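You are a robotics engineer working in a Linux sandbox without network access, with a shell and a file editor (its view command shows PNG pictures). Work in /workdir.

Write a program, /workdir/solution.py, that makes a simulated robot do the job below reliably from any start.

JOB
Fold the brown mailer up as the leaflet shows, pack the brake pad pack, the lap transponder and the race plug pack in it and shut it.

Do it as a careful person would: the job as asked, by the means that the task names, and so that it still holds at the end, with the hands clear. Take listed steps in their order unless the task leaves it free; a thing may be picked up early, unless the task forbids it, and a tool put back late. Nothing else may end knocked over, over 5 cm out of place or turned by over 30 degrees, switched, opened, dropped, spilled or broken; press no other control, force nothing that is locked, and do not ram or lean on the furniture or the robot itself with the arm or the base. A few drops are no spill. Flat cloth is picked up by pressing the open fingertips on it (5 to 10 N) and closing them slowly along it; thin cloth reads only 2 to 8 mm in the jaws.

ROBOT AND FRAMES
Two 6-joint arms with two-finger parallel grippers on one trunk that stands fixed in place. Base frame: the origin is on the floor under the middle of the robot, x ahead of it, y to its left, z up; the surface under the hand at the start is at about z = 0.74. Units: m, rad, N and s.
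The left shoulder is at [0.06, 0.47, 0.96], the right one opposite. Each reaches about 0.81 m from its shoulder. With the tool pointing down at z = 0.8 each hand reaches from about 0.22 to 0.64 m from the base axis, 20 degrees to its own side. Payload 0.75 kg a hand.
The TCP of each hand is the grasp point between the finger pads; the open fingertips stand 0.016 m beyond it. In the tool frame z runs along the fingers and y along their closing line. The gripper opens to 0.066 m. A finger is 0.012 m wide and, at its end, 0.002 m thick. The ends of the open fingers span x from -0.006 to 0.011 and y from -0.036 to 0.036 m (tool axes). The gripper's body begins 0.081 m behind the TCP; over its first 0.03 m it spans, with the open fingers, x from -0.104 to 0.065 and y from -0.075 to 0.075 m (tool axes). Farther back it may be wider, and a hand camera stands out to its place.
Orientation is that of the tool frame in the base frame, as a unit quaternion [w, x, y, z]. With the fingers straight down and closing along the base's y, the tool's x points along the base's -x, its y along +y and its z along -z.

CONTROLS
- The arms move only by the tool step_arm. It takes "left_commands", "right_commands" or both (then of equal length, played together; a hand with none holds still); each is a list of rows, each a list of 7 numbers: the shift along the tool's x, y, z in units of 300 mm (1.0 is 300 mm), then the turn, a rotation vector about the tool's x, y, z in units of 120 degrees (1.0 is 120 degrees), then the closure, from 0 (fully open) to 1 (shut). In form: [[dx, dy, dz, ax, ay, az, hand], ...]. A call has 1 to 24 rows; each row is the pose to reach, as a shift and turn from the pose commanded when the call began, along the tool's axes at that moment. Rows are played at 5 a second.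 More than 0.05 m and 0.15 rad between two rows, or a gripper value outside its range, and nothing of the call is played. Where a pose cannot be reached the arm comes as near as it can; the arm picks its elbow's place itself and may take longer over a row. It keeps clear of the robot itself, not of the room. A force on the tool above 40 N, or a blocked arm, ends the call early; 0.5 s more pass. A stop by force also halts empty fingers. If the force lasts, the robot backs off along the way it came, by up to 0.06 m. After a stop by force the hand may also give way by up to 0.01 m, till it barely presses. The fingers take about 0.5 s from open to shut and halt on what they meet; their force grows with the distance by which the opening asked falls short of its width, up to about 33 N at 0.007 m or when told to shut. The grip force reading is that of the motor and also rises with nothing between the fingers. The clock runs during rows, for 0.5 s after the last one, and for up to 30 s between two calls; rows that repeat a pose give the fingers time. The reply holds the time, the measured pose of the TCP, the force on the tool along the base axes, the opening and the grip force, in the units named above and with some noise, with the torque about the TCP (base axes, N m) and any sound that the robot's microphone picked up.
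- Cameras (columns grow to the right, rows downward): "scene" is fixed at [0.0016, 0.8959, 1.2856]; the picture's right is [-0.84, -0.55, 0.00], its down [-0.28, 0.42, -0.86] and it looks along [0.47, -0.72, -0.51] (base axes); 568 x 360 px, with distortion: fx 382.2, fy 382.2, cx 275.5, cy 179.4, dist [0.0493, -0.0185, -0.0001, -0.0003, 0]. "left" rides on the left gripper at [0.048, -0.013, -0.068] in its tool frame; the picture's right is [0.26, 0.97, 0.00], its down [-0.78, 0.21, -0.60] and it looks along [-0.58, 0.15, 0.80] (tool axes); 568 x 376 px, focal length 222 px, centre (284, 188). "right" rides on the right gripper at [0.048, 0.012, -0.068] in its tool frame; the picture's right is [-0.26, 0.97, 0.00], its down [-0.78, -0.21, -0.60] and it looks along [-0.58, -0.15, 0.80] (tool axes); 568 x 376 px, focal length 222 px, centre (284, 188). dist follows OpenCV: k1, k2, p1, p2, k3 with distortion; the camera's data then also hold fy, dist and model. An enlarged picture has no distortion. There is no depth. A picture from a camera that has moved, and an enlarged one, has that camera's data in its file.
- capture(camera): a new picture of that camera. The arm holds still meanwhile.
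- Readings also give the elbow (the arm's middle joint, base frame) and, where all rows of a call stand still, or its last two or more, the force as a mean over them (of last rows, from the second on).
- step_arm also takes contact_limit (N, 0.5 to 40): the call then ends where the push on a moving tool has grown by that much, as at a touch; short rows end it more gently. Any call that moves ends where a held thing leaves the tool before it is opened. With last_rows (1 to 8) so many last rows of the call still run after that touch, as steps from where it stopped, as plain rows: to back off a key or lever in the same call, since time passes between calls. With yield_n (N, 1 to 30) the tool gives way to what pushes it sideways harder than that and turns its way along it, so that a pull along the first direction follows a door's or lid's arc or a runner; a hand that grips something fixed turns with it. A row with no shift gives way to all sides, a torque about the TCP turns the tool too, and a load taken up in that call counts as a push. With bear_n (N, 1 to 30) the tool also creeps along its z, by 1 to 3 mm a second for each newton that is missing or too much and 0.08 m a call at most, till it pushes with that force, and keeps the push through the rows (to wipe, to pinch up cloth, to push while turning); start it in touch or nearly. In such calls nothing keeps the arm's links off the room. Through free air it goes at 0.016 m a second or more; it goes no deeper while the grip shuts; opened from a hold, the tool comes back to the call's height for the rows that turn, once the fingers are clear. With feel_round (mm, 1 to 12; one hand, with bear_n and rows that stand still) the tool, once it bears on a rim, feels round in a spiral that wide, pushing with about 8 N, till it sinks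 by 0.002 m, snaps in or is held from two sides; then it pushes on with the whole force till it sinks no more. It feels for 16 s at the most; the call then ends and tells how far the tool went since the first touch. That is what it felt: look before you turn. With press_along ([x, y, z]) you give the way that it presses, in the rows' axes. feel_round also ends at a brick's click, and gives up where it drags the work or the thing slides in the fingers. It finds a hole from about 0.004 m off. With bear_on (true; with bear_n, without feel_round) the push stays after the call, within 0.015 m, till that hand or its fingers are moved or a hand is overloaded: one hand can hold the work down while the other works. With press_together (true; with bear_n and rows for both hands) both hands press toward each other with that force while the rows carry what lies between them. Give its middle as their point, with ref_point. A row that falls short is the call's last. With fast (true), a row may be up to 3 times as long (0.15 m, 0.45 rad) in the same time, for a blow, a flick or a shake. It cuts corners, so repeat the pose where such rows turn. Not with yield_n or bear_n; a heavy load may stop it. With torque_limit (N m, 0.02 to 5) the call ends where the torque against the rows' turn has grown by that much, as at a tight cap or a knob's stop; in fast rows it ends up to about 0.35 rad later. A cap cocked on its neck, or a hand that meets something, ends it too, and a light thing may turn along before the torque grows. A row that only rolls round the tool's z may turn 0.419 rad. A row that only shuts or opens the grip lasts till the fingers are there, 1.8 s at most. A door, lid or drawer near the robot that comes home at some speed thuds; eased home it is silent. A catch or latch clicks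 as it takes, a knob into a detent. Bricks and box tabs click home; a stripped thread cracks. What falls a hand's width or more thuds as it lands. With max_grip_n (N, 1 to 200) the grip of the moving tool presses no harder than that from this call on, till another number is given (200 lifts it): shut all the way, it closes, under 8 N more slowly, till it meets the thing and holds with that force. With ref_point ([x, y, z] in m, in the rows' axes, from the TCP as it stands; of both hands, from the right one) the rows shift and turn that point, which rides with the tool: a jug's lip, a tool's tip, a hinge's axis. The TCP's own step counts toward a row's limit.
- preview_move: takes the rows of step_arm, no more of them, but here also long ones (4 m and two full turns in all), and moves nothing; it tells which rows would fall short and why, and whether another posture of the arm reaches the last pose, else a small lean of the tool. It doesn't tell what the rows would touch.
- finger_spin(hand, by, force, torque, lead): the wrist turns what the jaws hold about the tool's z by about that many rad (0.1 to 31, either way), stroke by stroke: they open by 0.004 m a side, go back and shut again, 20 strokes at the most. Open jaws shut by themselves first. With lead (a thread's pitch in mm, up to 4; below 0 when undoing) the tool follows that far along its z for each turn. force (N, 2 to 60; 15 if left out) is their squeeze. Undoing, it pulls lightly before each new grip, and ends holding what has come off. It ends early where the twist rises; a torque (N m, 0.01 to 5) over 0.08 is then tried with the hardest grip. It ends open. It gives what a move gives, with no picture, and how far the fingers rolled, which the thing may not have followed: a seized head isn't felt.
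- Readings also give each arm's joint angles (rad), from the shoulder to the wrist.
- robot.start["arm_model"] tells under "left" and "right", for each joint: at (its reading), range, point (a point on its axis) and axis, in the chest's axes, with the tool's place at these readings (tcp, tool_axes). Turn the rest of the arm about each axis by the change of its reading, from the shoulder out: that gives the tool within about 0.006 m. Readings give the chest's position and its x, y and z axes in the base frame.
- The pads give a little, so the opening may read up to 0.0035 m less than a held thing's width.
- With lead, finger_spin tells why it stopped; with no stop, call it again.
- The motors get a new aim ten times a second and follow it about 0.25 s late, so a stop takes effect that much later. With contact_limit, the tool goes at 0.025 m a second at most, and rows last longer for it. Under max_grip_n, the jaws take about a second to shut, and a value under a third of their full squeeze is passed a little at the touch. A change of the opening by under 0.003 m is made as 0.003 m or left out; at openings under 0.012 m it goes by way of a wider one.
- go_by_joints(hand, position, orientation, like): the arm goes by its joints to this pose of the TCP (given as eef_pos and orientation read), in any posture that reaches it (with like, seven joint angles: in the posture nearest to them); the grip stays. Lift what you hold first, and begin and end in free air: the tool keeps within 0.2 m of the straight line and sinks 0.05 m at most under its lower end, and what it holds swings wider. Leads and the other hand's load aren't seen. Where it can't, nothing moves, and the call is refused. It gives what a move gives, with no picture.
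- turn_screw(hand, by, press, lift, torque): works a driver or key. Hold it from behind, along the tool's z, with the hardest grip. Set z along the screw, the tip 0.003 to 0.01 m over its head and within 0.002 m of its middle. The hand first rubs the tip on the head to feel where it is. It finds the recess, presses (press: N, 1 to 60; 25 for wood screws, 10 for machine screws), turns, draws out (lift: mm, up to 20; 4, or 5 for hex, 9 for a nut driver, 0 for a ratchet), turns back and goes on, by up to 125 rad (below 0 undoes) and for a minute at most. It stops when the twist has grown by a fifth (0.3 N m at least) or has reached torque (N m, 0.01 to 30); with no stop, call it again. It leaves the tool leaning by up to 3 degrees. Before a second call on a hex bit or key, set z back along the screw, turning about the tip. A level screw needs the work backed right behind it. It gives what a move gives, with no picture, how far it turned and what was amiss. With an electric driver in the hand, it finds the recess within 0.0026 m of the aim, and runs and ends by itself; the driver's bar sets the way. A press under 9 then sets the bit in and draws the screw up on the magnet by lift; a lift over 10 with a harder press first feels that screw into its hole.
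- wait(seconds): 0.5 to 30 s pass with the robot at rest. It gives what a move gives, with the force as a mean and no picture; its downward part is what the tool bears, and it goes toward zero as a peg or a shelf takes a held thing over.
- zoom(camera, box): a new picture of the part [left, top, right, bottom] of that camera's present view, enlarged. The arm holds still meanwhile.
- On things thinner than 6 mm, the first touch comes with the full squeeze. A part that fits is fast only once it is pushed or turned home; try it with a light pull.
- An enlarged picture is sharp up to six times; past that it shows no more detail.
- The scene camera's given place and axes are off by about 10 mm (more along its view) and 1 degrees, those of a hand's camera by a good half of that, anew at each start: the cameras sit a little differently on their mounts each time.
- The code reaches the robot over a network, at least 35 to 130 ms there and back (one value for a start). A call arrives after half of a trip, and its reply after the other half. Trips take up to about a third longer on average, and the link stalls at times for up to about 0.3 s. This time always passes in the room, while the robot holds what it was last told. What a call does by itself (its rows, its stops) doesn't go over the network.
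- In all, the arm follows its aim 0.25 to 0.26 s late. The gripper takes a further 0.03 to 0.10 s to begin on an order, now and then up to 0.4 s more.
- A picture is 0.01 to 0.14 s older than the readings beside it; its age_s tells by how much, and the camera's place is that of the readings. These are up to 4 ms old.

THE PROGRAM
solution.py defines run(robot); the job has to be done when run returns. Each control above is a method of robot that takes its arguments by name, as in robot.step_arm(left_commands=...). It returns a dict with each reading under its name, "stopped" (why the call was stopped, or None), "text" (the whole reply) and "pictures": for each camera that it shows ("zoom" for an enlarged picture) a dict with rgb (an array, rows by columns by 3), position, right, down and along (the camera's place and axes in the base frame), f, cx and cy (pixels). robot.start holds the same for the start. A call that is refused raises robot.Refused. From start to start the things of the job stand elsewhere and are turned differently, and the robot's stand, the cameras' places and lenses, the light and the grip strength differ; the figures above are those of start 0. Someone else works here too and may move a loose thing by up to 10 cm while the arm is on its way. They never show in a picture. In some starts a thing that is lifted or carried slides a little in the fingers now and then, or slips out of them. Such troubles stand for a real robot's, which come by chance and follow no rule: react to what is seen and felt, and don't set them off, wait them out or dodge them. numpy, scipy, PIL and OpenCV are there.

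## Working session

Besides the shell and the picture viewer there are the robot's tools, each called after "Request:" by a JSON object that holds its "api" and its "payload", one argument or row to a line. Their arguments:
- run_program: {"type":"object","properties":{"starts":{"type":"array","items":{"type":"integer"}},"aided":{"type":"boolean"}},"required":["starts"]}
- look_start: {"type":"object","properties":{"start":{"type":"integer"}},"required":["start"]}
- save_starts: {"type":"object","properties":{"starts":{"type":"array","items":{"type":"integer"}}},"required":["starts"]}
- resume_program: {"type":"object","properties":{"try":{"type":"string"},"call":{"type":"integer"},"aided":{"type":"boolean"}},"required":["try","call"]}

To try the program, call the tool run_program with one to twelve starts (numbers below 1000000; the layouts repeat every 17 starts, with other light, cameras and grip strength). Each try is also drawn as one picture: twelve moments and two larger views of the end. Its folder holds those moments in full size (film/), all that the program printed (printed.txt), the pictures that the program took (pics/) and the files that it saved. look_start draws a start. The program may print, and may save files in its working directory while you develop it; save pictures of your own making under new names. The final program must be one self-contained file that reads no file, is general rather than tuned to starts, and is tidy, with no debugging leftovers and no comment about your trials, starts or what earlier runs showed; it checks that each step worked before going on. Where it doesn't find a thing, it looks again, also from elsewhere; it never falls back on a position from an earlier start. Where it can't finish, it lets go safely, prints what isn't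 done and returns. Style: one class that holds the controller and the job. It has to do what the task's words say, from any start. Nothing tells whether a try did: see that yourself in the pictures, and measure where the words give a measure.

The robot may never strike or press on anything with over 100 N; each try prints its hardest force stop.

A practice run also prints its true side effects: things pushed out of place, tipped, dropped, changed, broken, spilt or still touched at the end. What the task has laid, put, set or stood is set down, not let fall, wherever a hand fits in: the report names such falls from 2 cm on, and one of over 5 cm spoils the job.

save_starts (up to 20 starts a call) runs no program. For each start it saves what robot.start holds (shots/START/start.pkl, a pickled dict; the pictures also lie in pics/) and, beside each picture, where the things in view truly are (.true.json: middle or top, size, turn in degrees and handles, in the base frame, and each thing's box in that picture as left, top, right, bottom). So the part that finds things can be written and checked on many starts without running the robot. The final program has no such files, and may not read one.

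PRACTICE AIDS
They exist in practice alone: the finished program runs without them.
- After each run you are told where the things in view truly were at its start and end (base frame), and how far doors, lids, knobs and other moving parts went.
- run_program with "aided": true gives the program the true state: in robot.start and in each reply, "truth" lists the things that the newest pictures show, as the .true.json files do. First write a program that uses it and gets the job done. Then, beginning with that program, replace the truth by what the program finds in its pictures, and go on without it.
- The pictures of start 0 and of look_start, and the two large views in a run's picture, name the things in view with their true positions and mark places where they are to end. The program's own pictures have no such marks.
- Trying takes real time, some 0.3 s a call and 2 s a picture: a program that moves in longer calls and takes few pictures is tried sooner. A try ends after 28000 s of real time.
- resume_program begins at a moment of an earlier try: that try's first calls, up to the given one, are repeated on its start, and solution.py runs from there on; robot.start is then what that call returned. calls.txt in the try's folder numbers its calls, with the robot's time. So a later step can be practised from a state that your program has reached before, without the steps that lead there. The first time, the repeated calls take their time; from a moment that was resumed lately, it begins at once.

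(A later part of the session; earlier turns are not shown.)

```bash
cd /workdir && sed -n 1,420p solution.py
```

```text
"""Folds a roll-end mailer from its flat blank, packs three things in it and shuts it.

Lengths are in metres and angles in degrees unless a name says otherwise. Places on the mailer are
given in millimetres in its own frame: u along the floor panel to the right, v towards the lid and
w up from the table.
"""
import re
from contextlib import suppress
from functools import cache, partial
from itertools import product

import cv2
import numpy as np
from scipy.ndimage import map_coordinates
from scipy.optimize import minimize
from scipy.spatial.transform import Rotation

HANDS = ("left", "right")
SIDE = {"left": -1, "right": 1}
OTHER = {"left": "right", "right": "left"}
WINGS = ("left wing", "right wing")
TABLE = 0.74
UP = np.array([0.0, 0, 1])
HOLD = 25.0
ASTRAY = 0.013
PARK = (195, -45, 170), (22, 8, 12)
ASIDE = (235, -10, 130)
LOADING = (290, -30, 100)
BENCH = np.array([0.375, 0.0, -np.pi / 2])
BOX_PLACE = np.array([0.368, 0.0, -np.pi / 2])
PLATFORM = 0.185, 0.845
CELL = 0.004
GRID = np.stack(np.meshgrid(np.arange(0.1, 0.96, CELL), np.arange(-0.72, 0.72, CELL), [TABLE], indexing="ij"), -1)[:, :, 0]
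TABLE_TINT = np.array([0.755, 1, 1.02])

# The part of the table that the blank and the hands sweep while folding, and where the blank can be pressed to slide it.
WORK_AREA = np.array([(a * u, v) for a in (-1, 1)
                      for u, v in ((140, -125), (235, -100), (262, -35), (262, 35), (195, 200), (75, 275))]) / 1000
PRESS_POINTS = np.array([(a * u, v) for a in (-1, 1)
                         for u, v in ((185, 0), (185, -28), (185, 28), (118, 0), (110, -80), (50, -88),
                                      (110, 80), (104, 175), (45, 245), (40, 0), (20, 80))]) / 1000
BLANK_MIDDLE = np.array([0, 0.079])

# Poses to look from, for the left hand: place, azimuth, tilt and roll.
WIDE_LOOKS = ((0.31, 0.36, 0.96, 0, 0, 0), (0.41, 0.35, 0.95, 5, 24, 0), (0.45, 0.14, 0.93, 25, 25, 0),
              (0.37, 0.17, 0.85, 90, 30, 0), (0.3, 0.12, 0.92, 50, 5, 0))
CLOSE_LOOKS = ((0.3, 0.12, 0.92, 50, 5, 0), (0.29, 0.12, 0.84, 20, 20, 0), (0.37, 0.12, 0.85, 90, 35, 90),
               (0.37, 0.17, 0.83, 90, 30, 0), (0.47, 0.15, 0.86, 100, 20, 0), (0.37, 0.15, 0.88, 60, 10, 70))
SEARCH_LOOKS = ((0.42, 0.33, 12), (0.3, 0.4, 0), (0.52, 0.3, 12), (0.5, 0.5, 12))
# How far from its expected place an edge is looked for, in the rounds of a calibration.
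NEAR_SEARCH = (0.016, 0.01, 0.006, 0.003, 0.002)
WIDE_SEARCH = (0.045, 0.035, 0.025, *NEAR_SEARCH)

# How the ears are pushed: their side of the floor, the fingertip's heights and the tool's slants along the way.
EAR_PUSH = {"front": (-1, (16, 14, 12), ((48, -10, -22), (32, 4, -53), (28, -13, -78))),
            "back": (1, (23, 15, 12), ((52, -14, 235), (45, 1, 265), (44, 20, 288)))}

# The things to pack: length, width and height.
BRAKE, TRANSPONDER, PLUG = "brake pad pack", "lap transponder", "race plug pack"
THINGS = {BRAKE: (0.075, 0.05, 0.017), TRANSPONDER: (0.058, 0.042, 0.018), PLUG: (0.085, 0.024, 0.022)}
# Where along the floor each thing goes, and how far the fingers slant towards the side wall to get it there.
LAYOUT = {BRAKE: (-41, -15), TRANSPONDER: (45, 15), PLUG: (4, 0)}

# The arm: shoulder places, links, joint ranges and how the soft joints behave.
SHOULDER = {"left": np.array([0.06, 0.47, 0.9599]), "right": np.array([0.06, -0.47, 0.9599])}
JOINT_SIGN = {"left": np.array([-1.0, 1, 1, -1, 1, -1]), "right": np.ones(6)}
UPPER_ARM, FOREARM, HAND = np.array([0.0595, 0, 0.3]), 0.3, 0.1997
JOINT_LOW = np.array([-3.02, -1.78, 0.1, -3.0, -1.78, -3.8])
JOINT_HIGH = np.array([3.02, 1.19, 3.07, 3.0, 2.16, 3.8])
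ROLL_STOP = 3.02
ELBOW_UP = np.array([0, 0.3, 1.5, 0, 1.2, 0])
STIFFNESS = np.array([77.0, 300, 340, 65, 150, 20])
DEAD_BAND = np.array([0.0022, 0.0117, 0.0068, 0.0015, 0.004, 0.0015])
SAG = np.array([0, 0.0026, 0.0026, 0.01, 0.008, 0])
TIP = np.array([0.003, 0, 0.016])
FULL_OPEN = 0.066
BODY = np.array([(x, y, z) for xs, half, zs in (((-24, 26), 75, (-81, -108)), ((-104,), 23, (-81, -125)),
                                                ((65,), 26, (-65, -90)), ((-20, 22), 65, (-60,)))
                 for x in xs for y in (-half, half) for z in zs]) / 1000 - TIP

# The hand cameras on their mounts, in the tool frame.
MOUNT = {
    "left": (np.array([0.04717, -0.01239, -0.06812]),
             np.array([[0.2564, -0.7755, -0.577], [0.9666, 0.2055, 0.1532], [0, -0.597, 0.8022]])),
    "right": (np.array([0.04877, 0.01252, -0.06889]),
              np.array([[-0.2564, -0.7755, -0.577], [0.9666, -0.2055, -0.1532], [0, -0.597, 0.8022]])),
}

# The right half of the blank: for each panel its parent, hinge point, hinge axis and outline.
CARD = 2.8
PANELS = {
    "floor": (None, (0, 0), (1, 0), [(-88.3, -54.1), (88.3, -54.1), (88.3, 54.1), (-88.3, 54.1)]),
    "front": ("floor", (0, -54.1), (-1, 0),
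              [(-85, -112.8), (-10.6, -112.8), (-9.2, -107.4), (-5.3, -103.5), (0, -102.1), (5.3, -103.5),
               (9.2, -107.4), (10.6, -112.8), (85, -112.8), (85, -54.1), (-85, -54.1)]),
    "back": ("floor", (0, 54.1), (1, 0), [(-85, 54.1), (85, 54.1), (85, 113), (-85, 113)]),
    "lid": ("back", (0, 113), (1, 0), [(-77.3, 113), (77.3, 113), (77.3, 217.3), (-77.3, 217.3)]),
    "tuck": ("lid", (0, 217.3), (1, 0),
             [(72.4, 217.3), (72.4, 250.5), (70.9, 258.2), (66.5, 264.7), (60, 269.1), (52.4, 270.6), (-52.4, 270.6),
              (-60, 269.1), (-66.5, 264.7), (-70.9, 258.2), (-72.4, 250.5), (-72.4, 217.3)]),
}
SIDE_PANELS = {
    "front ear": ("front", 85, [(85, -110.8), (109.5, -109.2), (134.5, -95), (134.5, -60.4), (131.4, -57.2), (85, -57.2)]),
    "back ear": ("back", 85, [(85, 57.2), (131.4, 57.2), (134.5, 60.4), (134.5, 95), (109.5, 109.2), (85, 110.8)]),
    "outer": ("floor", 88.3, [(88.3, -55.4), (147.4, -55.4), (147.4, 55.4), (88.3, 55.4)]),
    "top": ("outer", 147.4, [(147.4, -51.1), (154, -51.1), (154, 51.1), (147.4, 51.1)]),
    "inner": ("top", 154, [(154, -51.1), (210.5, -48.3), (210.5, 48.3), (154, 51.1)]),
    "wing": ("lid", 77.3, [(77.3, 115), (82, 115.7), (92.9, 120.1), (103, 127.6), (115.2, 141.3), (126.9, 159.6),
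                           (126.9, 193.6), (77.3, 211)]),
}
for _side, _word in ((-1, "left "), (1, "right ")):
    for _name, (_parent, _u, _outline) in SIDE_PANELS.items():
        PANELS[_word + _name] = (_word + _parent if _parent in SIDE_PANELS else _parent, (_side * _u, 0), (0, -_side),
                                 [(_side * u, v) for u, v in _outline][::_side])
SLOTS = [[(a * u, b * v) for u, v in ((79.2, 17), (79.2, 39.5), (83.8, 39.5), (83.8, 17))][::a * b]
         for a in (-1, 1) for b in (-1, 1)]


def rx(a):
    c, s = np.cos(a), np.sin(a)
    return np.array([[1.0, 0, 0], [0, c, -s], [0, s, c]])


def ry(a):
    c, s = np.cos(a), np.sin(a)
    return np.array([[c, 0, s], [0, 1.0, 0], [-s, 0, c]])


def rz(a):
    c, s = np.cos(a), np.sin(a)
    return np.array([[c, -s, 0], [s, c, 0], [0, 0, 1.0]])


def turn(vector):
    return cv2.Rodrigues(np.array(vector, float))[0]


def turn_vector(matrix):
    return Rotation.from_matrix(matrix).as_rotvec()


def unit(vector):
    vector = np.asarray(vector, float)
    return vector / np.linalg.norm(vector, axis=-1, keepdims=True)


def wrap(angle):
    return (angle + np.pi) % (2 * np.pi) - np.pi


def lean(towards, tilt, roll=0.0):
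    """Tool axes with the fingers tilted from straight down towards an azimuth, then rolled."""
    return rz(np.radians(towards)) @ ry(np.radians(180 - tilt)) @ rz(np.radians(roll))


def chain(hand, q):
    """The TCP, the tool axes and each joint's point and axis at these joint angles."""
    r0 = rz(q[0])
    r1 = r0 @ ry(q[1])
    r2 = r1 @ ry(q[2])
    r3 = r2 @ rz(q[3])
    r4 = r3 @ ry(q[4])
    axes = r4 @ rz(q[5])
    elbow = SHOULDER[hand] + r1 @ UPPER_ARM
    wrist = elbow + r2[:, 2] * FOREARM
    points = np.array([SHOULDER[hand], SHOULDER[hand], elbow, wrist, wrist, wrist])
    hinges = np.array([r0[:, 2], r0[:, 1], r0[:, 1], r2[:, 2], r3[:, 1], r4[:, 2]])
    return wrist + axes[:, 2] * HAND, axes, points, hinges


def weight_torque(hand, q):
    """The torque of the arm's own weight on each joint."""
    tcp, _, points, hinges = chain(hand, q)
    middles = [(points[1] + points[2]) / 2, (points[2] + points[3]) / 2, 0.55 * points[3] + 0.45 * tcp]
    torque = np.zeros(6)
    for middle, weight, joints in zip(middles, (7.8, 5.9, 7.8), (2, 3, 6)):
        arm = middle - points[:joints]
        torque[:joints] += weight * (arm[:, 0] * hinges[:joints, 1] - arm[:, 1] * hinges[:joints, 0])
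    return torque


def solve_joints(hand, tcp, axes, near):
    """The joint angles nearest to `near` that reach this pose, or None."""
    w = tcp - axes[:, 2] * HAND - SHOULDER[hand]
    reach, upper = np.hypot(w[0], w[1]), np.linalg.norm(UPPER_ARM)
    crank = np.arctan2(UPPER_ARM[0], UPPER_ARM[2])
    cosine = (reach ** 2 + w[2] ** 2 - upper ** 2 - FOREARM ** 2) / (2 * upper * FOREARM)
    if abs(cosine) > 0.995:
        return None
    bend = np.arccos(cosine)
    q0, q2 = np.arctan2(w[1], w[0]), bend + crank
    q1 = np.arctan2(reach, w[2]) - np.arctan2(FOREARM * np.sin(bend), upper + FOREARM * np.cos(bend)) - crank
    m = (rz(q0) @ ry(q1 + q2)).T @ axes
    q3, q4, q5 = np.arctan2(m[1, 2], m[0, 2]), np.arccos(np.clip(m[2, 2], -1, 1)), np.arctan2(m[2, 1], -m[2, 0])
    both = [near + wrap(np.array(q) - near) for q in ((q0, q1, q2, q3, q4, q5), (q0, q1, q2, q3 + np.pi, -q4, q5 + np.pi))]
    return min(both, key=lambda q: np.abs(q - near).sum())


def off_platform(tcp, axes):
    """The nearest pose at which the hand's body keeps out of the robot's own platform."""
    depths = np.add(PLATFORM, 0.003) - (tcp + (BODY + TIP) @ axes.T)[:, ::2]
    ahead, up = depths[(depths > 0).all(1)].max(0, initial=0)
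    return tcp + ([ahead, 0, 0] if ahead < up else [0, 0, up]), axes


def panel_frames(angles, base="floor"):
    """For each panel the shift and turn from its place on the flat blank to its folded place, with `base` lying flat."""
    frames = {"floor": (np.zeros(3), np.eye(3))}
    for name, (parent, point, axis, _) in PANELS.items():
        if parent:
            shift, axes = frames[parent]
            hinge, fold = np.array([*point, CARD / 2]), turn(np.array([*axis, 0]) * np.radians(angles[name]))
            frames[name] = (shift + axes @ (hinge - fold @ hinge), axes @ fold)
    origin, back = frames[base]
    return {name: ((shift - origin) @ back, back.T @ axes) for name, (shift, axes) in frames.items()}


@cache
def blank_map():
    """The number of the panel at each half millimetre of the flat blank; -1 beside it."""
    labels = np.full((1200, 1200), -1, np.int32)
    for number, panel in enumerate(PANELS.values()):
        cv2.fillPoly(labels, [np.int32(np.array(panel[3])[:, ::-1] * 2 + 600)], number)
    return labels


def panel_at(points):
    cells = np.clip(points[..., :2] * 2000 + 600, 0, 1199).astype(int)
    return blank_map()[cells[..., 0], cells[..., 1]]


@cache
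def panel_rims(step):
    """Points round each panel and slot of the flat blank, the directions outwards there and the panels' numbers."""
    rows = []
    for number, outline in [*enumerate(panel[3] for panel in PANELS.values()), *((0, slot) for slot in SLOTS)]:
        for a, b in zip(np.array(outline, float), np.roll(outline, -1, 0)):
            count, out = int(np.linalg.norm(b - a) / step + 0.3), unit([b[1] - a[1], a[0] - b[0]])
            rows += [(*(a + (b - a) * (k + 0.5) / count), CARD, *out, 0, number) for k in range(count)]
    rows = np.array([row for row in rows if not (abs(row[0]) > 210 and 15 < abs(row[1]) < 41)])
    return rows[:, :3] / 1000, rows[:, 3:6], rows[:, 6].astype(int)


def blank_edges(step=5.0):
    """Points along the cut edges of the flat blank's upper face and the directions out of the card there."""
    points, out, _ = panel_rims(step)
    slot = (np.abs(points[:, 0]) < 0.085) & (np.abs(points[:, 1]) < 0.04)
    cut = slot | (panel_at(points + 0.0025 * out) < 0)
    return points[cut], out[cut]


@cache
def card_edges():
    """The rims of both faces of each panel: points, directions outwards, panels, and creases (0 at a cut edge)."""
    points, out, owner = (np.concatenate([part, part]) for part in panel_rims(6.0))
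    points[len(points) // 2:, 2] = 0
    beyond = panel_at(points + 0.001 * out)
    crease = np.maximum(owner, beyond) * (beyond >= 0) * (beyond != owner)
    return points + out * ((crease > 0) * (CARD / 2000 - points[:, 2]))[:, None], out, owner, crease


def project(view, points):
    """Pixel places and depths of points in a picture."""
    d = (points - view["at"]) @ view["axes"]
    depth = d[..., 2]
    x, y = d[..., 0] / np.maximum(depth, 1e-3), d[..., 1] / np.maximum(depth, 1e-3)
    if "dist" in view:
        k1, k2, p1, p2, k3 = view["dist"][:5]
        r2 = np.minimum(x * x + y * y, 1.5)
        gain = 1 + r2 * (k1 + r2 * (k2 + r2 * k3))
        x, y = x * gain + 2 * p1 * x * y + p2 * (r2 + 2 * x * x), y * gain + p1 * (r2 + 2 * y * y) + 2 * p2 * x * y
    return np.stack([view["cx"] + view["f"] * x, view["cy"] + view.get("fy", view["f"]) * y], -1), depth


def paint(mask, view, points):
    """Marks the hull of those points that lie before the camera."""
    pixels, depth = project(view, points)
    if (depth > 0.002).any():
        cv2.fillConvexPoly(mask, cv2.convexHull(np.int32(np.clip(pixels[depth > 0.002], -20000, 20000))), 1)


def sample(image, pixels):
    """Interpolated values of an image; NaN outside it."""
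    where = [pixels[..., 1] - 0.5, pixels[..., 0] - 0.5]
    if image.ndim == 2:
        return map_coordinates(image, where, order=1, cval=np.nan)
    return np.stack([map_coordinates(image[..., k], where, order=1, cval=np.nan) for k in range(image.shape[2])], -1)


def unproject(view, pixel, height):
    """The point at this height that a pixel shows, without regard to distortion."""
    ray = view["axes"] @ [(pixel[0] - view["cx"]) / view["f"], (pixel[1] - view["cy"]) / view["f"], 1]
    return view["at"] + ray * (height - view["at"][2]) / min(ray[2], -1e-3)


def covered(row_sums, pixels):
    """The sum of an image within the hull of some pixels, from its running row sums, and that hull's area."""
    hull = cv2.convexHull(pixels.astype(np.float32))[:, 0].astype(float)
    sides = np.roll(hull, -1, 0) - hull
    rim = hull[:, None] + sides[:, None] * (np.arange(30)[:, None] + 0.5) / 30
    sums = map_coordinates(row_sums, [rim[..., 1] + 0.5, rim[..., 0]], order=1, mode="nearest")
    return sums.mean(1) @ sides[:, 1], rim[..., 0].mean(1) @ sides[:, 1]


def placed(place, points):
    """Points given in a frame that lies at (x, y, yaw) on the table, as x and y of the base frame."""
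    return place[:2] + np.asarray(points)[..., :2] @ rz(place[2])[:2, :2].T


def room(distances, points):
    """A distance map's values at points of the table."""
    return map_coordinates(distances, ((np.reshape(points, (-1, 2)) - GRID[0, 0, :2]) / CELL).T, order=1)


def corners(size, place):
    """The eight corners of a thing that lies at (x, y, yaw) on the table."""
    box = np.array([(a, b, c) for a in (-0.5, 0.5) for b in (-0.5, 0.5) for c in (0, 1)]) * size
    return np.c_[placed(place, box), TABLE + box[:, 2]]


def overlap(area, size, place):
    """How far a thing reaches into a convex area of the table."""
    return max(cv2.pointPolygonTest(area, (x, y), True) for x, y, _ in corners(size, place))


class Stuck(Exception):
    """A step did not work and cannot be made good."""


class Slipped(Exception):
    """A carried thing has left the fingers."""


class Packer:
    def __init__(self, robot):
        self.robot = robot
        self.reading = robot.start
        self.closure = {h: 0.0 for h in HANDS}
        self.error = {h: np.zeros(18) for h in HANDS}
        self.scene_error = np.zeros(6)
        arm = np.r_[0.006, 0.008, 0.008, 0.02, 0.035, 0.035, [0.004] * 3, [0.006] * 3, [0.008] * 3, 0.001, 0.001, 0.003]
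        self.belief = np.zeros(45), np.diag(np.r_[1, 1, 1, arm, arm, [0.012] * 3, [0.015] * 3] ** -2.0)
        self.servo = {h: np.r_[DEAD_BAND, SAG] for h in HANDS}
        self.bearing = {h: None for h in HANDS}
        self.servo_log = {h: [] for h in HANDS}
        self.aim = {h: self.likely_aim(h) for h in HANDS}
        self.goal = {h: self.tip(h) for h in HANDS}
        self.push = {h: None for h in HANDS}
        self.adrift = set()
        self.carried = self.taken_from = None
        self.place = np.zeros(3)
        self.angles = {name: 0.0 for name in PANELS}
        self.base = "floor"
        self.locked = set()
        self.wing_gaps = dict.fromkeys(WINGS, 0.0187)
        self.overview = None
        self.things = {}
        self.sizes = dict(THINGS)
        self.fallen = set()
        self.balance = {}
        self.sounds = []
        self.table_rim = self.table_room = self.leaflet_room = None

    # ---------------------------------------------------------------- the arms

    def joints(self, hand):
        """The joint angles as read, sharpened with the finer reading of the TCP."""
        q = np.array(self.reading[hand + "_joint angles"])[[0, 1, 3, 4, 5, 6]] * JOINT_SIGN[hand]
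        tcp, _, points, hinges = chain(hand, q)
        jacobian = np.cross(hinges, tcp - points).T
        miss = np.array(self.reading[hand + "_eef_pos"]) - tcp
        return q + jacobian.T @ np.linalg.solve(jacobian @ jacobian.T + 0.02 * np.eye(3), miss)

    def true_tool(self, hand, q, error=None, torque=None):
        """Where the TCP and the tool axes really are when the joints read q."""
        e = self.error[hand] if error is None else error
        bent = q + e[:6]
        bent[[1, 2, 4]] += e[15:18] * (weight_torque(hand, q) if torque is None else torque)[[1, 2, 4]]
        tcp, axes = chain(hand, bent)[:2]
        return tcp + e[6:9], axes

    def tip(self, hand):
        """The place between the fingertips and the tool axes, as they really are."""
        tcp, axes = self.true_tool(hand, self.joints(hand))
        return tcp + axes @ TIP, axes

    def likely_aim(self, hand):
        """The pose that must be commanded for the sagging arm to stand where it does."""
        q = self.joints(hand)
        return chain(hand, q - self.servo[hand][6:] * weight_torque(hand, q))[:2]

    def joints_for(self, hand, tip, axes, near):
        """The joint readings that put the fingertips at this pose, or None where they cannot."""
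        e = self.error[hand]
        q = solve_joints(hand, tip - axes @ TIP - e[6:9], axes, near + e[:6])
        if q is None:
            return None
        q = q - e[:6]
        q[[1, 2, 4]] -= e[15:18] * weight_torque(hand, q)[[1, 2, 4]]
        if np.any((q < JOINT_LOW) | (q > JOINT_HIGH)):
            return None
        return np.r_[q[:5], np.clip(q[5], -ROLL_STOP, ROLL_STOP)]

    def line(self, hand, tip=None, axes=None, gap=None, speed=0.14, push=None, start=None):
        """Rows (tip, axes, closure, push) along a straight line from the last goal or from `start`."""
        p0, r0, c0 = start[:3] if start else (*self.goal[hand], self.closure[hand])
        tip, axes = p0 if tip is None else np.asarray(tip, float), r0 if axes is None else axes
        closure = c0 if gap is None else float(np.clip(1 - gap / FULL_OPEN, 0, 1))
        swing = turn_vector(r0.T @ axes)
        count = int(np.ceil(max(np.linalg.norm(tip - p0) / (speed * 0.2), np.linalg.norm(swing) / 0.11, 1)))
        return [(p0 + (tip - p0) * s, r0 @ turn(swing * s), closure, push) for s in np.arange(1, count + 1) / count]

    def route(self, hand, stops):
        """Rows through several stops, each a dict of the arguments of `line`."""
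        rows = []
        for stop in stops:
            rows += self.line(hand, start=rows[-1] if rows else None, **stop)
        return rows

    def commands(self, hand, rows):
```

```bash
cd /workdir && sed -n 420,820p solution.py
```

```text
    def commands(self, hand, rows):
        """The poses to command so that the soft joints follow these rows in spite of friction and sag."""
        band, sag = self.servo[hand][:6], self.servo[hand][6:]
        q, out = self.joints(hand), []
        rest, lead = self.bearing[hand] or (q, np.zeros(6))
        for tip, axes, closure, push in rows:
            q = self.joints_for(hand, tip, axes, q)
            if q is None:
                raise Stuck("the %s arm cannot reach %s" % (hand, np.round(tip, 3)))
            moving = np.abs(q - rest) > 0.0006
            lead = np.where(moving, np.sign(q - rest), lead)
            rest = np.where(moving, q, rest)
            torque = weight_torque(hand, q)
            aim = q + lead * band - sag * torque
            if push is not None:
                tcp, _, points, hinges = chain(hand, q)
                aim += np.cross(hinges, tcp + axes @ TIP - points) @ push / STIFFNESS
            out.append((*off_platform(*chain(hand, aim)[:2]), closure, q, lead, torque))
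        self.bearing[hand] = None if rows[-1][3] is None else (rest, lead)
        return out

    def play(self, free=False, squeeze=None, **paths):
        """Runs the rows of one hand or both. With `free` nothing is touched, and the servo model learns."""
        count = max(len(rows) for rows in paths.values())
        paths = {h: rows + rows[-1:] * (count - len(rows)) for h, rows in paths.items()}
        for _ in range(4):
            plans = {h: self.commands(h, rows) for h, rows in paths.items()}
            steps, origins = self.steps(plans)
            for h, rows in paths.items():
                self.goal[h], self.closure[h], self.push[h] = rows[-1][:2], *rows[-1][2:]
            size = int(np.ceil(len(steps) / np.ceil(len(steps) / 24)))
            for first in range(0, len(steps), size):
                halt = self.send(steps[first:first + size], squeeze)
                if halt:
                    break
            else:
                for h in plans:
                    if free and h not in self.adrift:
                        self.learn_servo(h, plans[h])
                self.mind_load()
                return
            paths = self.after_halt({h: rows[origins[max(first + halt - 3, 0)]:] for h, rows in paths.items()})
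        raise Stuck("a move was stopped again and again")

    def steps(self, plans):
        """Planned poses cut into steps that are short enough for the robot, and the row that each step belongs to."""
        steps, origins, before = [], [], {h: self.aim[h] for h in plans}
        for k, poses in enumerate(zip(*plans.values())):
            now = dict(zip(plans, poses))
            swings = {h: turn_vector(before[h][1].T @ now[h][1]) for h in plans}
            parts = int(np.ceil(max(max(np.linalg.norm(now[h][0] - before[h][0]) / 0.046,
                                        np.linalg.norm(swings[h]) / 0.14, 1) for h in plans)))
            steps += [{h: (before[h][0] + (now[h][0] - before[h][0]) * s, before[h][1] @ turn(swings[h] * s), now[h][2])
                       for h in plans} for s in np.arange(1, parts + 1) / parts]
            origins += [k] * parts
            before = now
        return steps, origins

    def send(self, steps, squeeze=None):
        """Plays steps in one call; returns the number of the step at which it was stopped, or 0."""
        calls = {} if squeeze is None else {"max_grip_n": float(squeeze)}
        for h in steps[0]:
            tcp, axes = self.aim[h]
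            calls[h + "_commands"] = [
                [*map(float, axes.T @ (s[h][0] - tcp) / 0.3), *map(float, turn_vector(axes.T @ s[h][1]) / np.radians(120)),
                 float(s[h][2])] for s in steps]
            self.aim[h] = steps[-1][h][:2]
        self.note(self.robot.step_arm(**calls))
        stopped, short = self.reading["stopped"], "out of reach" in self.reading["text"]
        if not (stopped or short):
            return 0
        for h in HANDS:
            if h in steps[0] or h + " hand" in (stopped or ""):
                self.aim[h] = self.likely_aim(h)
                self.adrift.add(h)
        if short:
            raise Stuck("an arm fell short of its pose")
        row = re.search(r"row (\d+)", stopped + self.reading["text"])
        return min(int(row[1]), len(steps)) if row else len(steps)

    def after_halt(self, paths):
        """The rows with which to go on after a stop. A hand that pressed too hard starts again with less force."""
        stopped = self.reading["stopped"] + self.reading["text"]
        lost = "left the tool" in stopped
        self.mind_load()
        count = len(next(iter(paths.values())))
        paths = {h: paths.get(h) or [(*self.goal[h], self.closure[h], self.push[h])] * count for h in HANDS}
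        for h in HANDS:
            tip, axes, closure, push = paths[h][0]
            if "(%s hand)" % h in stopped and not lost:
                if push is None or np.linalg.norm(push) < 10:
                    raise Stuck("the %s hand ran into something" % h)
                paths[h] = [(*row[:3], None if row[3] is None else 0.85 * row[3]) for row in paths[h]]
            if h in self.adrift:
                self.jump(h, *self.tip(h))
            paths[h] = [(tip, axes, closure, None if push is None else s * push) for s in (0, 0.25, 0.5, 0.75)] + paths[h]
        return paths

    def note(self, reply):
        self.reading = reply
        self.sounds += str(reply.get("heard", "")).replace(",", " ").split()

    def wait(self, seconds):
        self.note(self.robot.wait(seconds=seconds))

    def learn_servo(self, hand, plan):
        """Fits each joint's dead band and sag to where free moves have come to rest."""
        q, lead, torque = plan[-1][3:]
        aim = solve_joints(hand, *self.aim[hand], q)
        if aim is None or len(plan) < 3:
            return
        steady = (lead * (q - plan[max(len(plan) - 5, 0)][3]) > 0.012) & (abs(q[4]) > 0.25)
        self.servo_log[hand].append((self.joints(hand) - aim, lead, torque, steady))
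        miss, lead, torque, steady = (np.array(column) for column in zip(*self.servo_log[hand]))
        for j, noise in ((0, 0.002), (1, 0.0015), (2, 0.002), (4, 0.0035)):
            rows = np.c_[-lead[:, j], torque[:, j]][steady[:, j]] / noise
            prior = np.diag([1 / (0.25 * DEAD_BAND[j]), 1 / (0.3 * SAG[j] + 1e-9)])
            wanted = np.r_[miss[steady[:, j], j] / noise, prior @ [DEAD_BAND[j], SAG[j]]]
            self.servo[hand][[j, 6 + j]] = np.linalg.lstsq(np.vstack([rows, prior]), wanted, rcond=None)[0]

    def move(self, hand, tip=None, axes=None, gap=None, speed=0.14, push=None, free=False):
        self.play(free=free, **{hand: self.line(hand, tip, axes, gap, speed, push)})

    def follow(self, hand, *stops, **options):
        self.play(**options, **{hand: self.route(hand, stops)})

    def settle(self, hand, within=0.0008, tries=3):
        """Works the fingertips onto their goal in free air."""
        tip, axes = self.goal[hand]
        for _ in range(tries):
            if np.linalg.norm(self.tip(hand)[0] - tip) < within:
                break
            self.play(**{hand: [(tip, axes, self.closure[hand], None)] * 2})

    def grip(self, hand, gap, squeeze=None, rows=3):
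        closure = float(np.clip(1 - gap / FULL_OPEN, 0, 1))
        self.closure[hand] = closure
        self.send([{hand: (*self.aim[hand], closure)}] * rows, squeeze)

    def jump(self, hand, tip, axes, near=None):
        """Goes to a pose by the joints, after which the commanded pose is known exactly."""
        q = self.joints_for(hand, np.asarray(tip, float), axes, self.joints(hand) if near is None else near)
        if q is None:
            raise Stuck("the %s arm cannot reach %s" % (hand, np.round(tip, 3)))
        tcp, aimed = chain(hand, q - self.servo[hand][6:] * weight_torque(hand, q))[:2]
        x, y, z, w = map(float, Rotation.from_matrix(aimed).as_quat())
        self.note(self.robot.go_by_joints(hand=hand, position=list(map(float, tcp)), orientation=[w, x, y, z],
                                          like=list(map(float, np.insert(q * JOINT_SIGN[hand], 2, 0)))))
        self.aim[hand], self.goal[hand], self.bearing[hand] = (tcp, aimed), (np.asarray(tip, float), axes), None
        self.push[hand] = None
        self.adrift.discard(hand)
        if self.reading["stopped"]:
            self.aim[hand], self.goal[hand] = self.likely_aim(hand), self.tip(hand)
            self.adrift.add(hand)
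        self.mind_load()
        if self.reading["stopped"] and "left the tool" not in self.reading["text"]:
            raise Stuck("the %s hand ran into something" % hand)

    def mind_load(self):
        if self.carried and ("left the tool" in self.reading["text"] or not self.holds(*self.carried)):
            raise Slipped()

    # ---------------------------------------------------------------- the cameras

    def view_of(self, camera, picture):
        """A picture with all that is needed to place its camera."""
        view = {k: picture[k] for k in ("f", "fy", "cx", "cy", "dist") if k in picture}
        axes = Rotation.from_matrix(np.c_[picture["right"], picture["down"], picture["along"]]).as_matrix()
        image = cv2.GaussianBlur(picture["rgb"].astype(np.float32), (0, 0), 0.6)
        if camera not in self.balance:
            table = self.colours(image)[1]
            tint = np.median(image[table], 0) if table.sum() > 2000 else TABLE_TINT
            self.balance[camera] = np.float32(TABLE_TINT / tint * tint[1])
        view.update(camera=camera, given=(np.array(picture["position"]), axes), image=image * self.balance[camera])
        if camera in HANDS:
            tool = axes @ Rotation.from_matrix(MOUNT[camera][1]).as_matrix().T
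            read = view["given"][0] - tool @ MOUNT[camera][0], tool
            q = solve_joints(camera, *read, self.joints(camera))
            view.update(q=q, torque=weight_torque(camera, q), read=read, gap=self.reading[camera + "_gripper_width"])
        return self.posed(view)

    def posed(self, view, error=None):
        """Sets the camera's corrected place and axes in a view."""
        camera, (at, axes) = view["camera"], view["given"]
        if camera == "scene":
            e = self.scene_error if error is None else error
            view.update(at=at + e[:3], axes=turn(e[3:]) @ axes)
            return view
        e = self.error[camera] if error is None else error
        tcp, tool = self.true_tool(camera, view["q"], e, view["torque"])
        read_tcp, read_tool = view["read"]
        view.update(at=tcp + tool @ (read_tool.T @ (at - read_tcp) + e[9:12]),
                    axes=tool @ turn(e[12:15]) @ read_tool.T @ axes, tool=(tcp, tool))
        return view

    def look(self, camera, box=None):
        if box is None:
            reply = self.robot.capture(camera=camera)
        else:
            reply = self.robot.zoom(camera=camera, box=[int(b) for b in box])
        return self.view_of(camera, reply["pictures"][camera if box is None else "zoom"])

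    @staticmethod
    def colours(image):
        """Masks of card colour and of table colour."""
        r, g, b = np.moveaxis(np.nan_to_num(image) + 1.0, -1, 0)
        card = (r > 1.17 * b) & (r > 0.99 * g) & (r < 1.5 * g) & (r < 2.6 * b) & (r > 55)
        table = (g > 1.12 * r) & (b > 1.03 * r) & (b < 1.35 * g) & (g > 35)
        return card, table

    # ---------------------------------------------------------------- the mailer's frame

    def frame(self, place=None):
        x, y, yaw = self.place if place is None else place
        return np.array([x, y, TABLE]), rz(yaw)

    def at(self, u, v, w):
        """A place on the mailer in the base frame."""
        origin, axes = self.frame()
        return origin + axes @ np.array([u, v, w], float) / 1000

    def local(self, point):
        origin, axes = self.frame()
        return (point - origin) @ axes * 1000

    # ---------------------------------------------------------------- finding the flat blank

    def find_blank(self, views):
        """Matches the blank's shape against the card and table colours seen on the table top."""
        cell = 0.005
        xs, ys = np.arange(-0.2, 1.1, cell), np.arange(-0.8, 0.8, cell)
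        grid = np.stack([*np.meshgrid(xs, ys, indexing="ij"), np.full((len(xs), len(ys)), TABLE)], -1)
        evidence = np.zeros(grid.shape[:2], np.float32)
        for view in views:
            pixels, depth = project(view, grid)
            card, table = self.colours(sample(view["image"], pixels))
            evidence += (card * 1.0 - table) * (depth > 0.05)
        evidence = np.clip(evidence, -1, 1)
        best = (-np.inf, None)
        for yaw in np.radians(np.arange(0, 360, 3)):
            shape = np.zeros((125, 125), np.uint8)
            for _, _, _, outline in PANELS.values():
                corners = np.array(outline) @ rz(yaw)[:2, :2].T / (1000 * cell) + 62
                cv2.fillPoly(shape, [np.round(corners[:, ::-1] * 16).astype(np.int32)], 1, shift=4)
            template = 2.0 * shape - cv2.dilate(shape, np.ones((11, 11), np.uint8))
            score = cv2.matchTemplate(evidence, template.astype(np.float32), cv2.TM_CCORR) / np.abs(template).sum()
            i, j = np.unravel_index(score.argmax(), score.shape)
            if score[i, j] > best[0]:
                best = (score[i, j], np.array([xs[i + 62], ys[j + 62], wrap(yaw)]))
        return best

    def finger_mask(self, view, margin=0.003, hands=None):
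        """Where fingers lie in a picture: the camera's own, or those of the hands that took these other pictures."""
        mask = np.zeros(view["image"].shape[:2], np.uint8)
        for hand in hands or [view][:view["camera"] in HANDS]:
            tcp, tool = hand["tool"]
            for side in (-1, 1):
                finger = np.array([(x + np.sign(x) * margin, side * (hand["gap"] / 2 + y + d * margin), z)
                                   for z, xs, ys in ((0.016 + margin, (-0.003, 0.008), (0, 0.002)),
                                                     (-0.035, (-0.02, 0.022), (0.005, 0.026)),
                                                     (-0.06, (-0.025, 0.028), (0.007, 0.028)))
                                   for x in xs for y, d in zip(ys, (-1, 1))])
                paint(mask, view, tcp + finger @ tool.T)
        return mask > 0

    def scan(self, view, points, normals, reach):
        """Image profiles across model edges: the offsets along them, their pixels and colours, and their directions."""
        pixels, depth = project(view, points)
        along = project(view, points + 1e-4 * normals[1])[0] - pixels
        across = unit(np.c_[along[:, 1], -along[:, 0]] + 1e-12)
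        scale = ((project(view, points + 1e-4 * normals[0])[0] - pixels) * across).sum(1) / 1e-4
        across *= np.sign(scale)[:, None]
        width = np.clip(reach * view["f"] / np.maximum(depth, 0.02), 1.5, 45)
        span = np.ceil(np.percentile(width[depth > 0.02], 90) if (depth > 0.02).any() else 2)
        offsets = np.arange(-span - 3, span + 3.1, 0.5)
        profile = sample(view["image"], pixels[:, None] + offsets[None, :, None] * across[:, None])
        return offsets, pixels, profile, across, width, (depth > 0.02) & (np.abs(scale) * depth / view["f"] > 0.2)

    @staticmethod
    def peaks(strength, offsets, width):
        """The offset of the strongest edge in each profile, to a part of a pixel, and its strength."""
        strength = np.nan_to_num(strength)
        rows = np.arange(len(strength))
        best = np.clip((strength * (np.abs(offsets) <= width[:, None])).argmax(1), 1, len(offsets) - 2)
        a, b, c = strength[rows, best - 1], strength[rows, best], strength[rows, best + 1]
        shift = np.clip(0.5 * (a - c) / np.minimum(a - 2 * b + c, -1e-6), -1, 1)
        return offsets[best] + 0.5 * shift, np.where((b >= a) & (b >= c), b, 0)

    def match_blank(self, view, edges, reach):
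        """Finds the flat blank's edges near where the model puts them."""
        origin, axes = self.frame()
        out = edges[1] @ axes.T
        offsets, pixels, profile, across, width, usable = self.scan(
            view, origin + edges[0] @ axes.T, (out, np.cross([0, 0, 1], out)), reach)
        red = profile[..., 0]
        card = self.colours(profile[:, 1:-11])[0] & ~self.colours(profile[:, 9:-3])[0] | \
            self.colours(profile[:, 1:-11])[0] & (red[:, 9:-3] < 0.7 * red[:, 1:-11])
        shift, strength = self.peaks(card * (red[:, 5:-7] - red[:, 7:-5]) / (red[:, 1:-11] + 10), offsets[6:-6], width)
        found = pixels + across * shift[:, None]
        usable &= (strength > 0.06) & ~(sample(self.finger_mask(view).astype(np.float32), found) != 0)
        return np.flatnonzero(usable), found[usable], across[usable]

    def finger_edges(self, gap):
        """Points on the fingertips' outlines in the tool frame, with the directions along them and out of them."""
        points, along, out = [], [], []
        for side in (-1, 1):
            near, far = np.array([0.008, gap / 2 - 0.0001, 0.016]), np.array([-0.002, gap / 2 - 0.0001, 0.016])
            for a, d, away in ((near + [0.0004, 0.0028, -0.002], [0.0051, 0.0116, -0.026], [1, 0.3, 0.3]),
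                               (far + [-0.0007, 0.0002, -0.002], [-0.0099, 0.0028, -0.028], [0, -1, 0]),
                               (near - [0.0015, 0, 0], [-0.007, 0, 0], [0, -1, 0.3])):
                for s in np.linspace(0, 1, 10):
                    points.append((a + s * np.array(d)) * [1, side, 1])
                    along.append(unit(d) * [1, side, 1])
                    out.append(unit(away) * [1, side, 1])
        return np.array(points), np.array(along), np.array(out)

    def match_fingers(self, view, reach):
        tcp, tool = view["tool"]
        points, along, out = self.finger_edges(view["gap"])
        offsets, pixels, profile, across, width, usable = self.scan(
            view, tcp + points @ tool.T, (out @ tool.T, along @ tool.T), reach)
        light = profile[..., 1]
        dark = light[:, :-12] < 0.62 * light[:, 12:]
        shift, strength = self.peaks(dark * (light[:, 7:-5] - light[:, 5:-7]), offsets[6:-6], width)
        usable &= strength > 6
        return points[usable], (pixels + across * shift[:, None])[usable], across[usable]

    def find_mount(self, view):
        """A first estimate of the hand camera's shift on its mount, from where its open fingers appear."""
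        hand = view["camera"]
        light = np.log(view["image"][..., 1] + 12)
        tcp, tool = view["tool"]
        points, along, out = self.finger_edges(view["gap"])
        world = tcp + points @ tool.T
        pixels = project(view, world)[0]
        tangent = project(view, world + 1e-4 * along @ tool.T)[0] - pixels
        across = unit(np.c_[tangent[:, 1], -tangent[:, 0]])
        across *= np.sign(((project(view, world + 1e-4 * out @ tool.T)[0] - pixels) * across).sum(1))[:, None]
        best = np.zeros(3)
        for step, count, width in ((0.0015, 11, 3.0), (0.0005, 4, 1.5)):
            steps = np.arange(-count, count + 1) * step
            shifts = best + np.stack(np.meshgrid(steps, steps, steps), -1).reshape(-1, 3)
            pixels = project(view, world[None] - (shifts @ tool.T)[:, None])[0]
            width *= view["f"] / 222
            contrast = np.nan_to_num(sample(light, pixels + width * across) - sample(light, pixels - width * across))
            best = shifts[np.clip(contrast, -0.5, 0.7).sum(1).argmax()]
        self.error[hand][9:12] += best

    def aim_overview(self, view):
        """A first estimate of how the scene camera is turned, from where the blank's shape lies in its picture."""
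        card, table = self.colours(view["image"])
        shape, reach, middle = np.zeros(card.shape, np.uint8), 60, self.at(0, 60, 0)
        for *_, outline in PANELS.values():
            paint(shape, self.posed(view), np.array([self.at(u, v, CARD) for u, v in outline]))
        template = 2.0 * shape - cv2.dilate(shape, np.ones((15, 15), np.uint8))
        score = cv2.matchTemplate(np.pad(np.float32(card * 1.0 - table), reach), np.float32(template), cv2.TM_CCORR)
        seen = unproject(view, project(view, middle)[0] + cv2.minMaxLoc(score)[3] - reach, TABLE)
        self.scene_error = self.scene_error + np.r_[0, 0, 0, np.cross(unit(seen - view["at"]), unit(middle - view["at"]))]

    def calibrate(self, views, finger_views=(), reaches=NEAR_SEARCH, keep=False):
        """Fits the blank's place and the errors of the arms and cameras to the edges in the pictures."""
        edges = blank_edges()
        mean, information = self.belief
        part = {"left": slice(3, 21), "right": slice(21, 39), "scene": slice(39, 45)}
        x = np.r_[self.place, self.error["left"], self.error["right"], self.scene_error]
        for reach in reaches:
            matches = [(v, False, self.match_blank(self.posed(v), edges, reach)) for v in views]
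            matches += [(v, True, self.match_fingers(self.posed(v), min(reach / 4, 0.002))) for v in finger_views]

            def miss(values, view, fingers, match):
                self.posed(view, values[part[view["camera"]]])
                origin, axes = view["tool"] if fingers else self.frame(values[:3])
                points = origin + (match[0] if fingers else edges[0][match[0]]) @ axes.T
                return ((project(view, points)[0] - match[1]) * match[2]).sum(1)

            for _ in range(4):
                normal, gradient = information.copy(), information @ (x - mean)
                for view, fingers, match in matches:
                    if len(match[0]) < 8:
                        continue
                    free = np.r_[0:3, part[view["camera"]]]
                    r = miss(x, view, fingers, match)
                    slope = np.array([miss(x + 1e-5 * np.eye(45)[k], view, fingers, match) - r for k in free]).T / 1e-5
                    noise = max(0.5, reach * 250)
                    weight = 1 / (1 + (r / noise) ** 2) / (noise ** 2 * max(len(r) / 25, 1))
                    normal[np.ix_(free, free)] += slope.T @ (slope * weight[:, None])
                    gradient[free] += slope.T @ (r * weight)
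                x = x - np.linalg.solve(normal, gradient)
            self.place, self.scene_error = x[:3].copy(), x[39:].copy()
            self.error = {h: x[part[h]].copy() for h in HANDS}
        if keep:
            # The errors change with posture, so a later fit relies on this one only in part.
            learnt = normal - normal[:, :3] @ np.linalg.solve(normal[:3, :3], normal[:3])
            self.belief = x, 0.75 * information + 0.25 * learnt
        self.goal = {h: self.tip(h) for h in HANDS}
        return [(len(m[0]), float(np.median(np.abs(miss(x, v, f, m)))) if len(m[0]) else np.inf) for v, f, m in matches]

    # ---------------------------------------------------------------- seeing how far the mailer is folded

    def evidence(self, view, views):
        """Adds maps to a view: where the robot hides the mailer, where card and background are, and edges by direction."""
```

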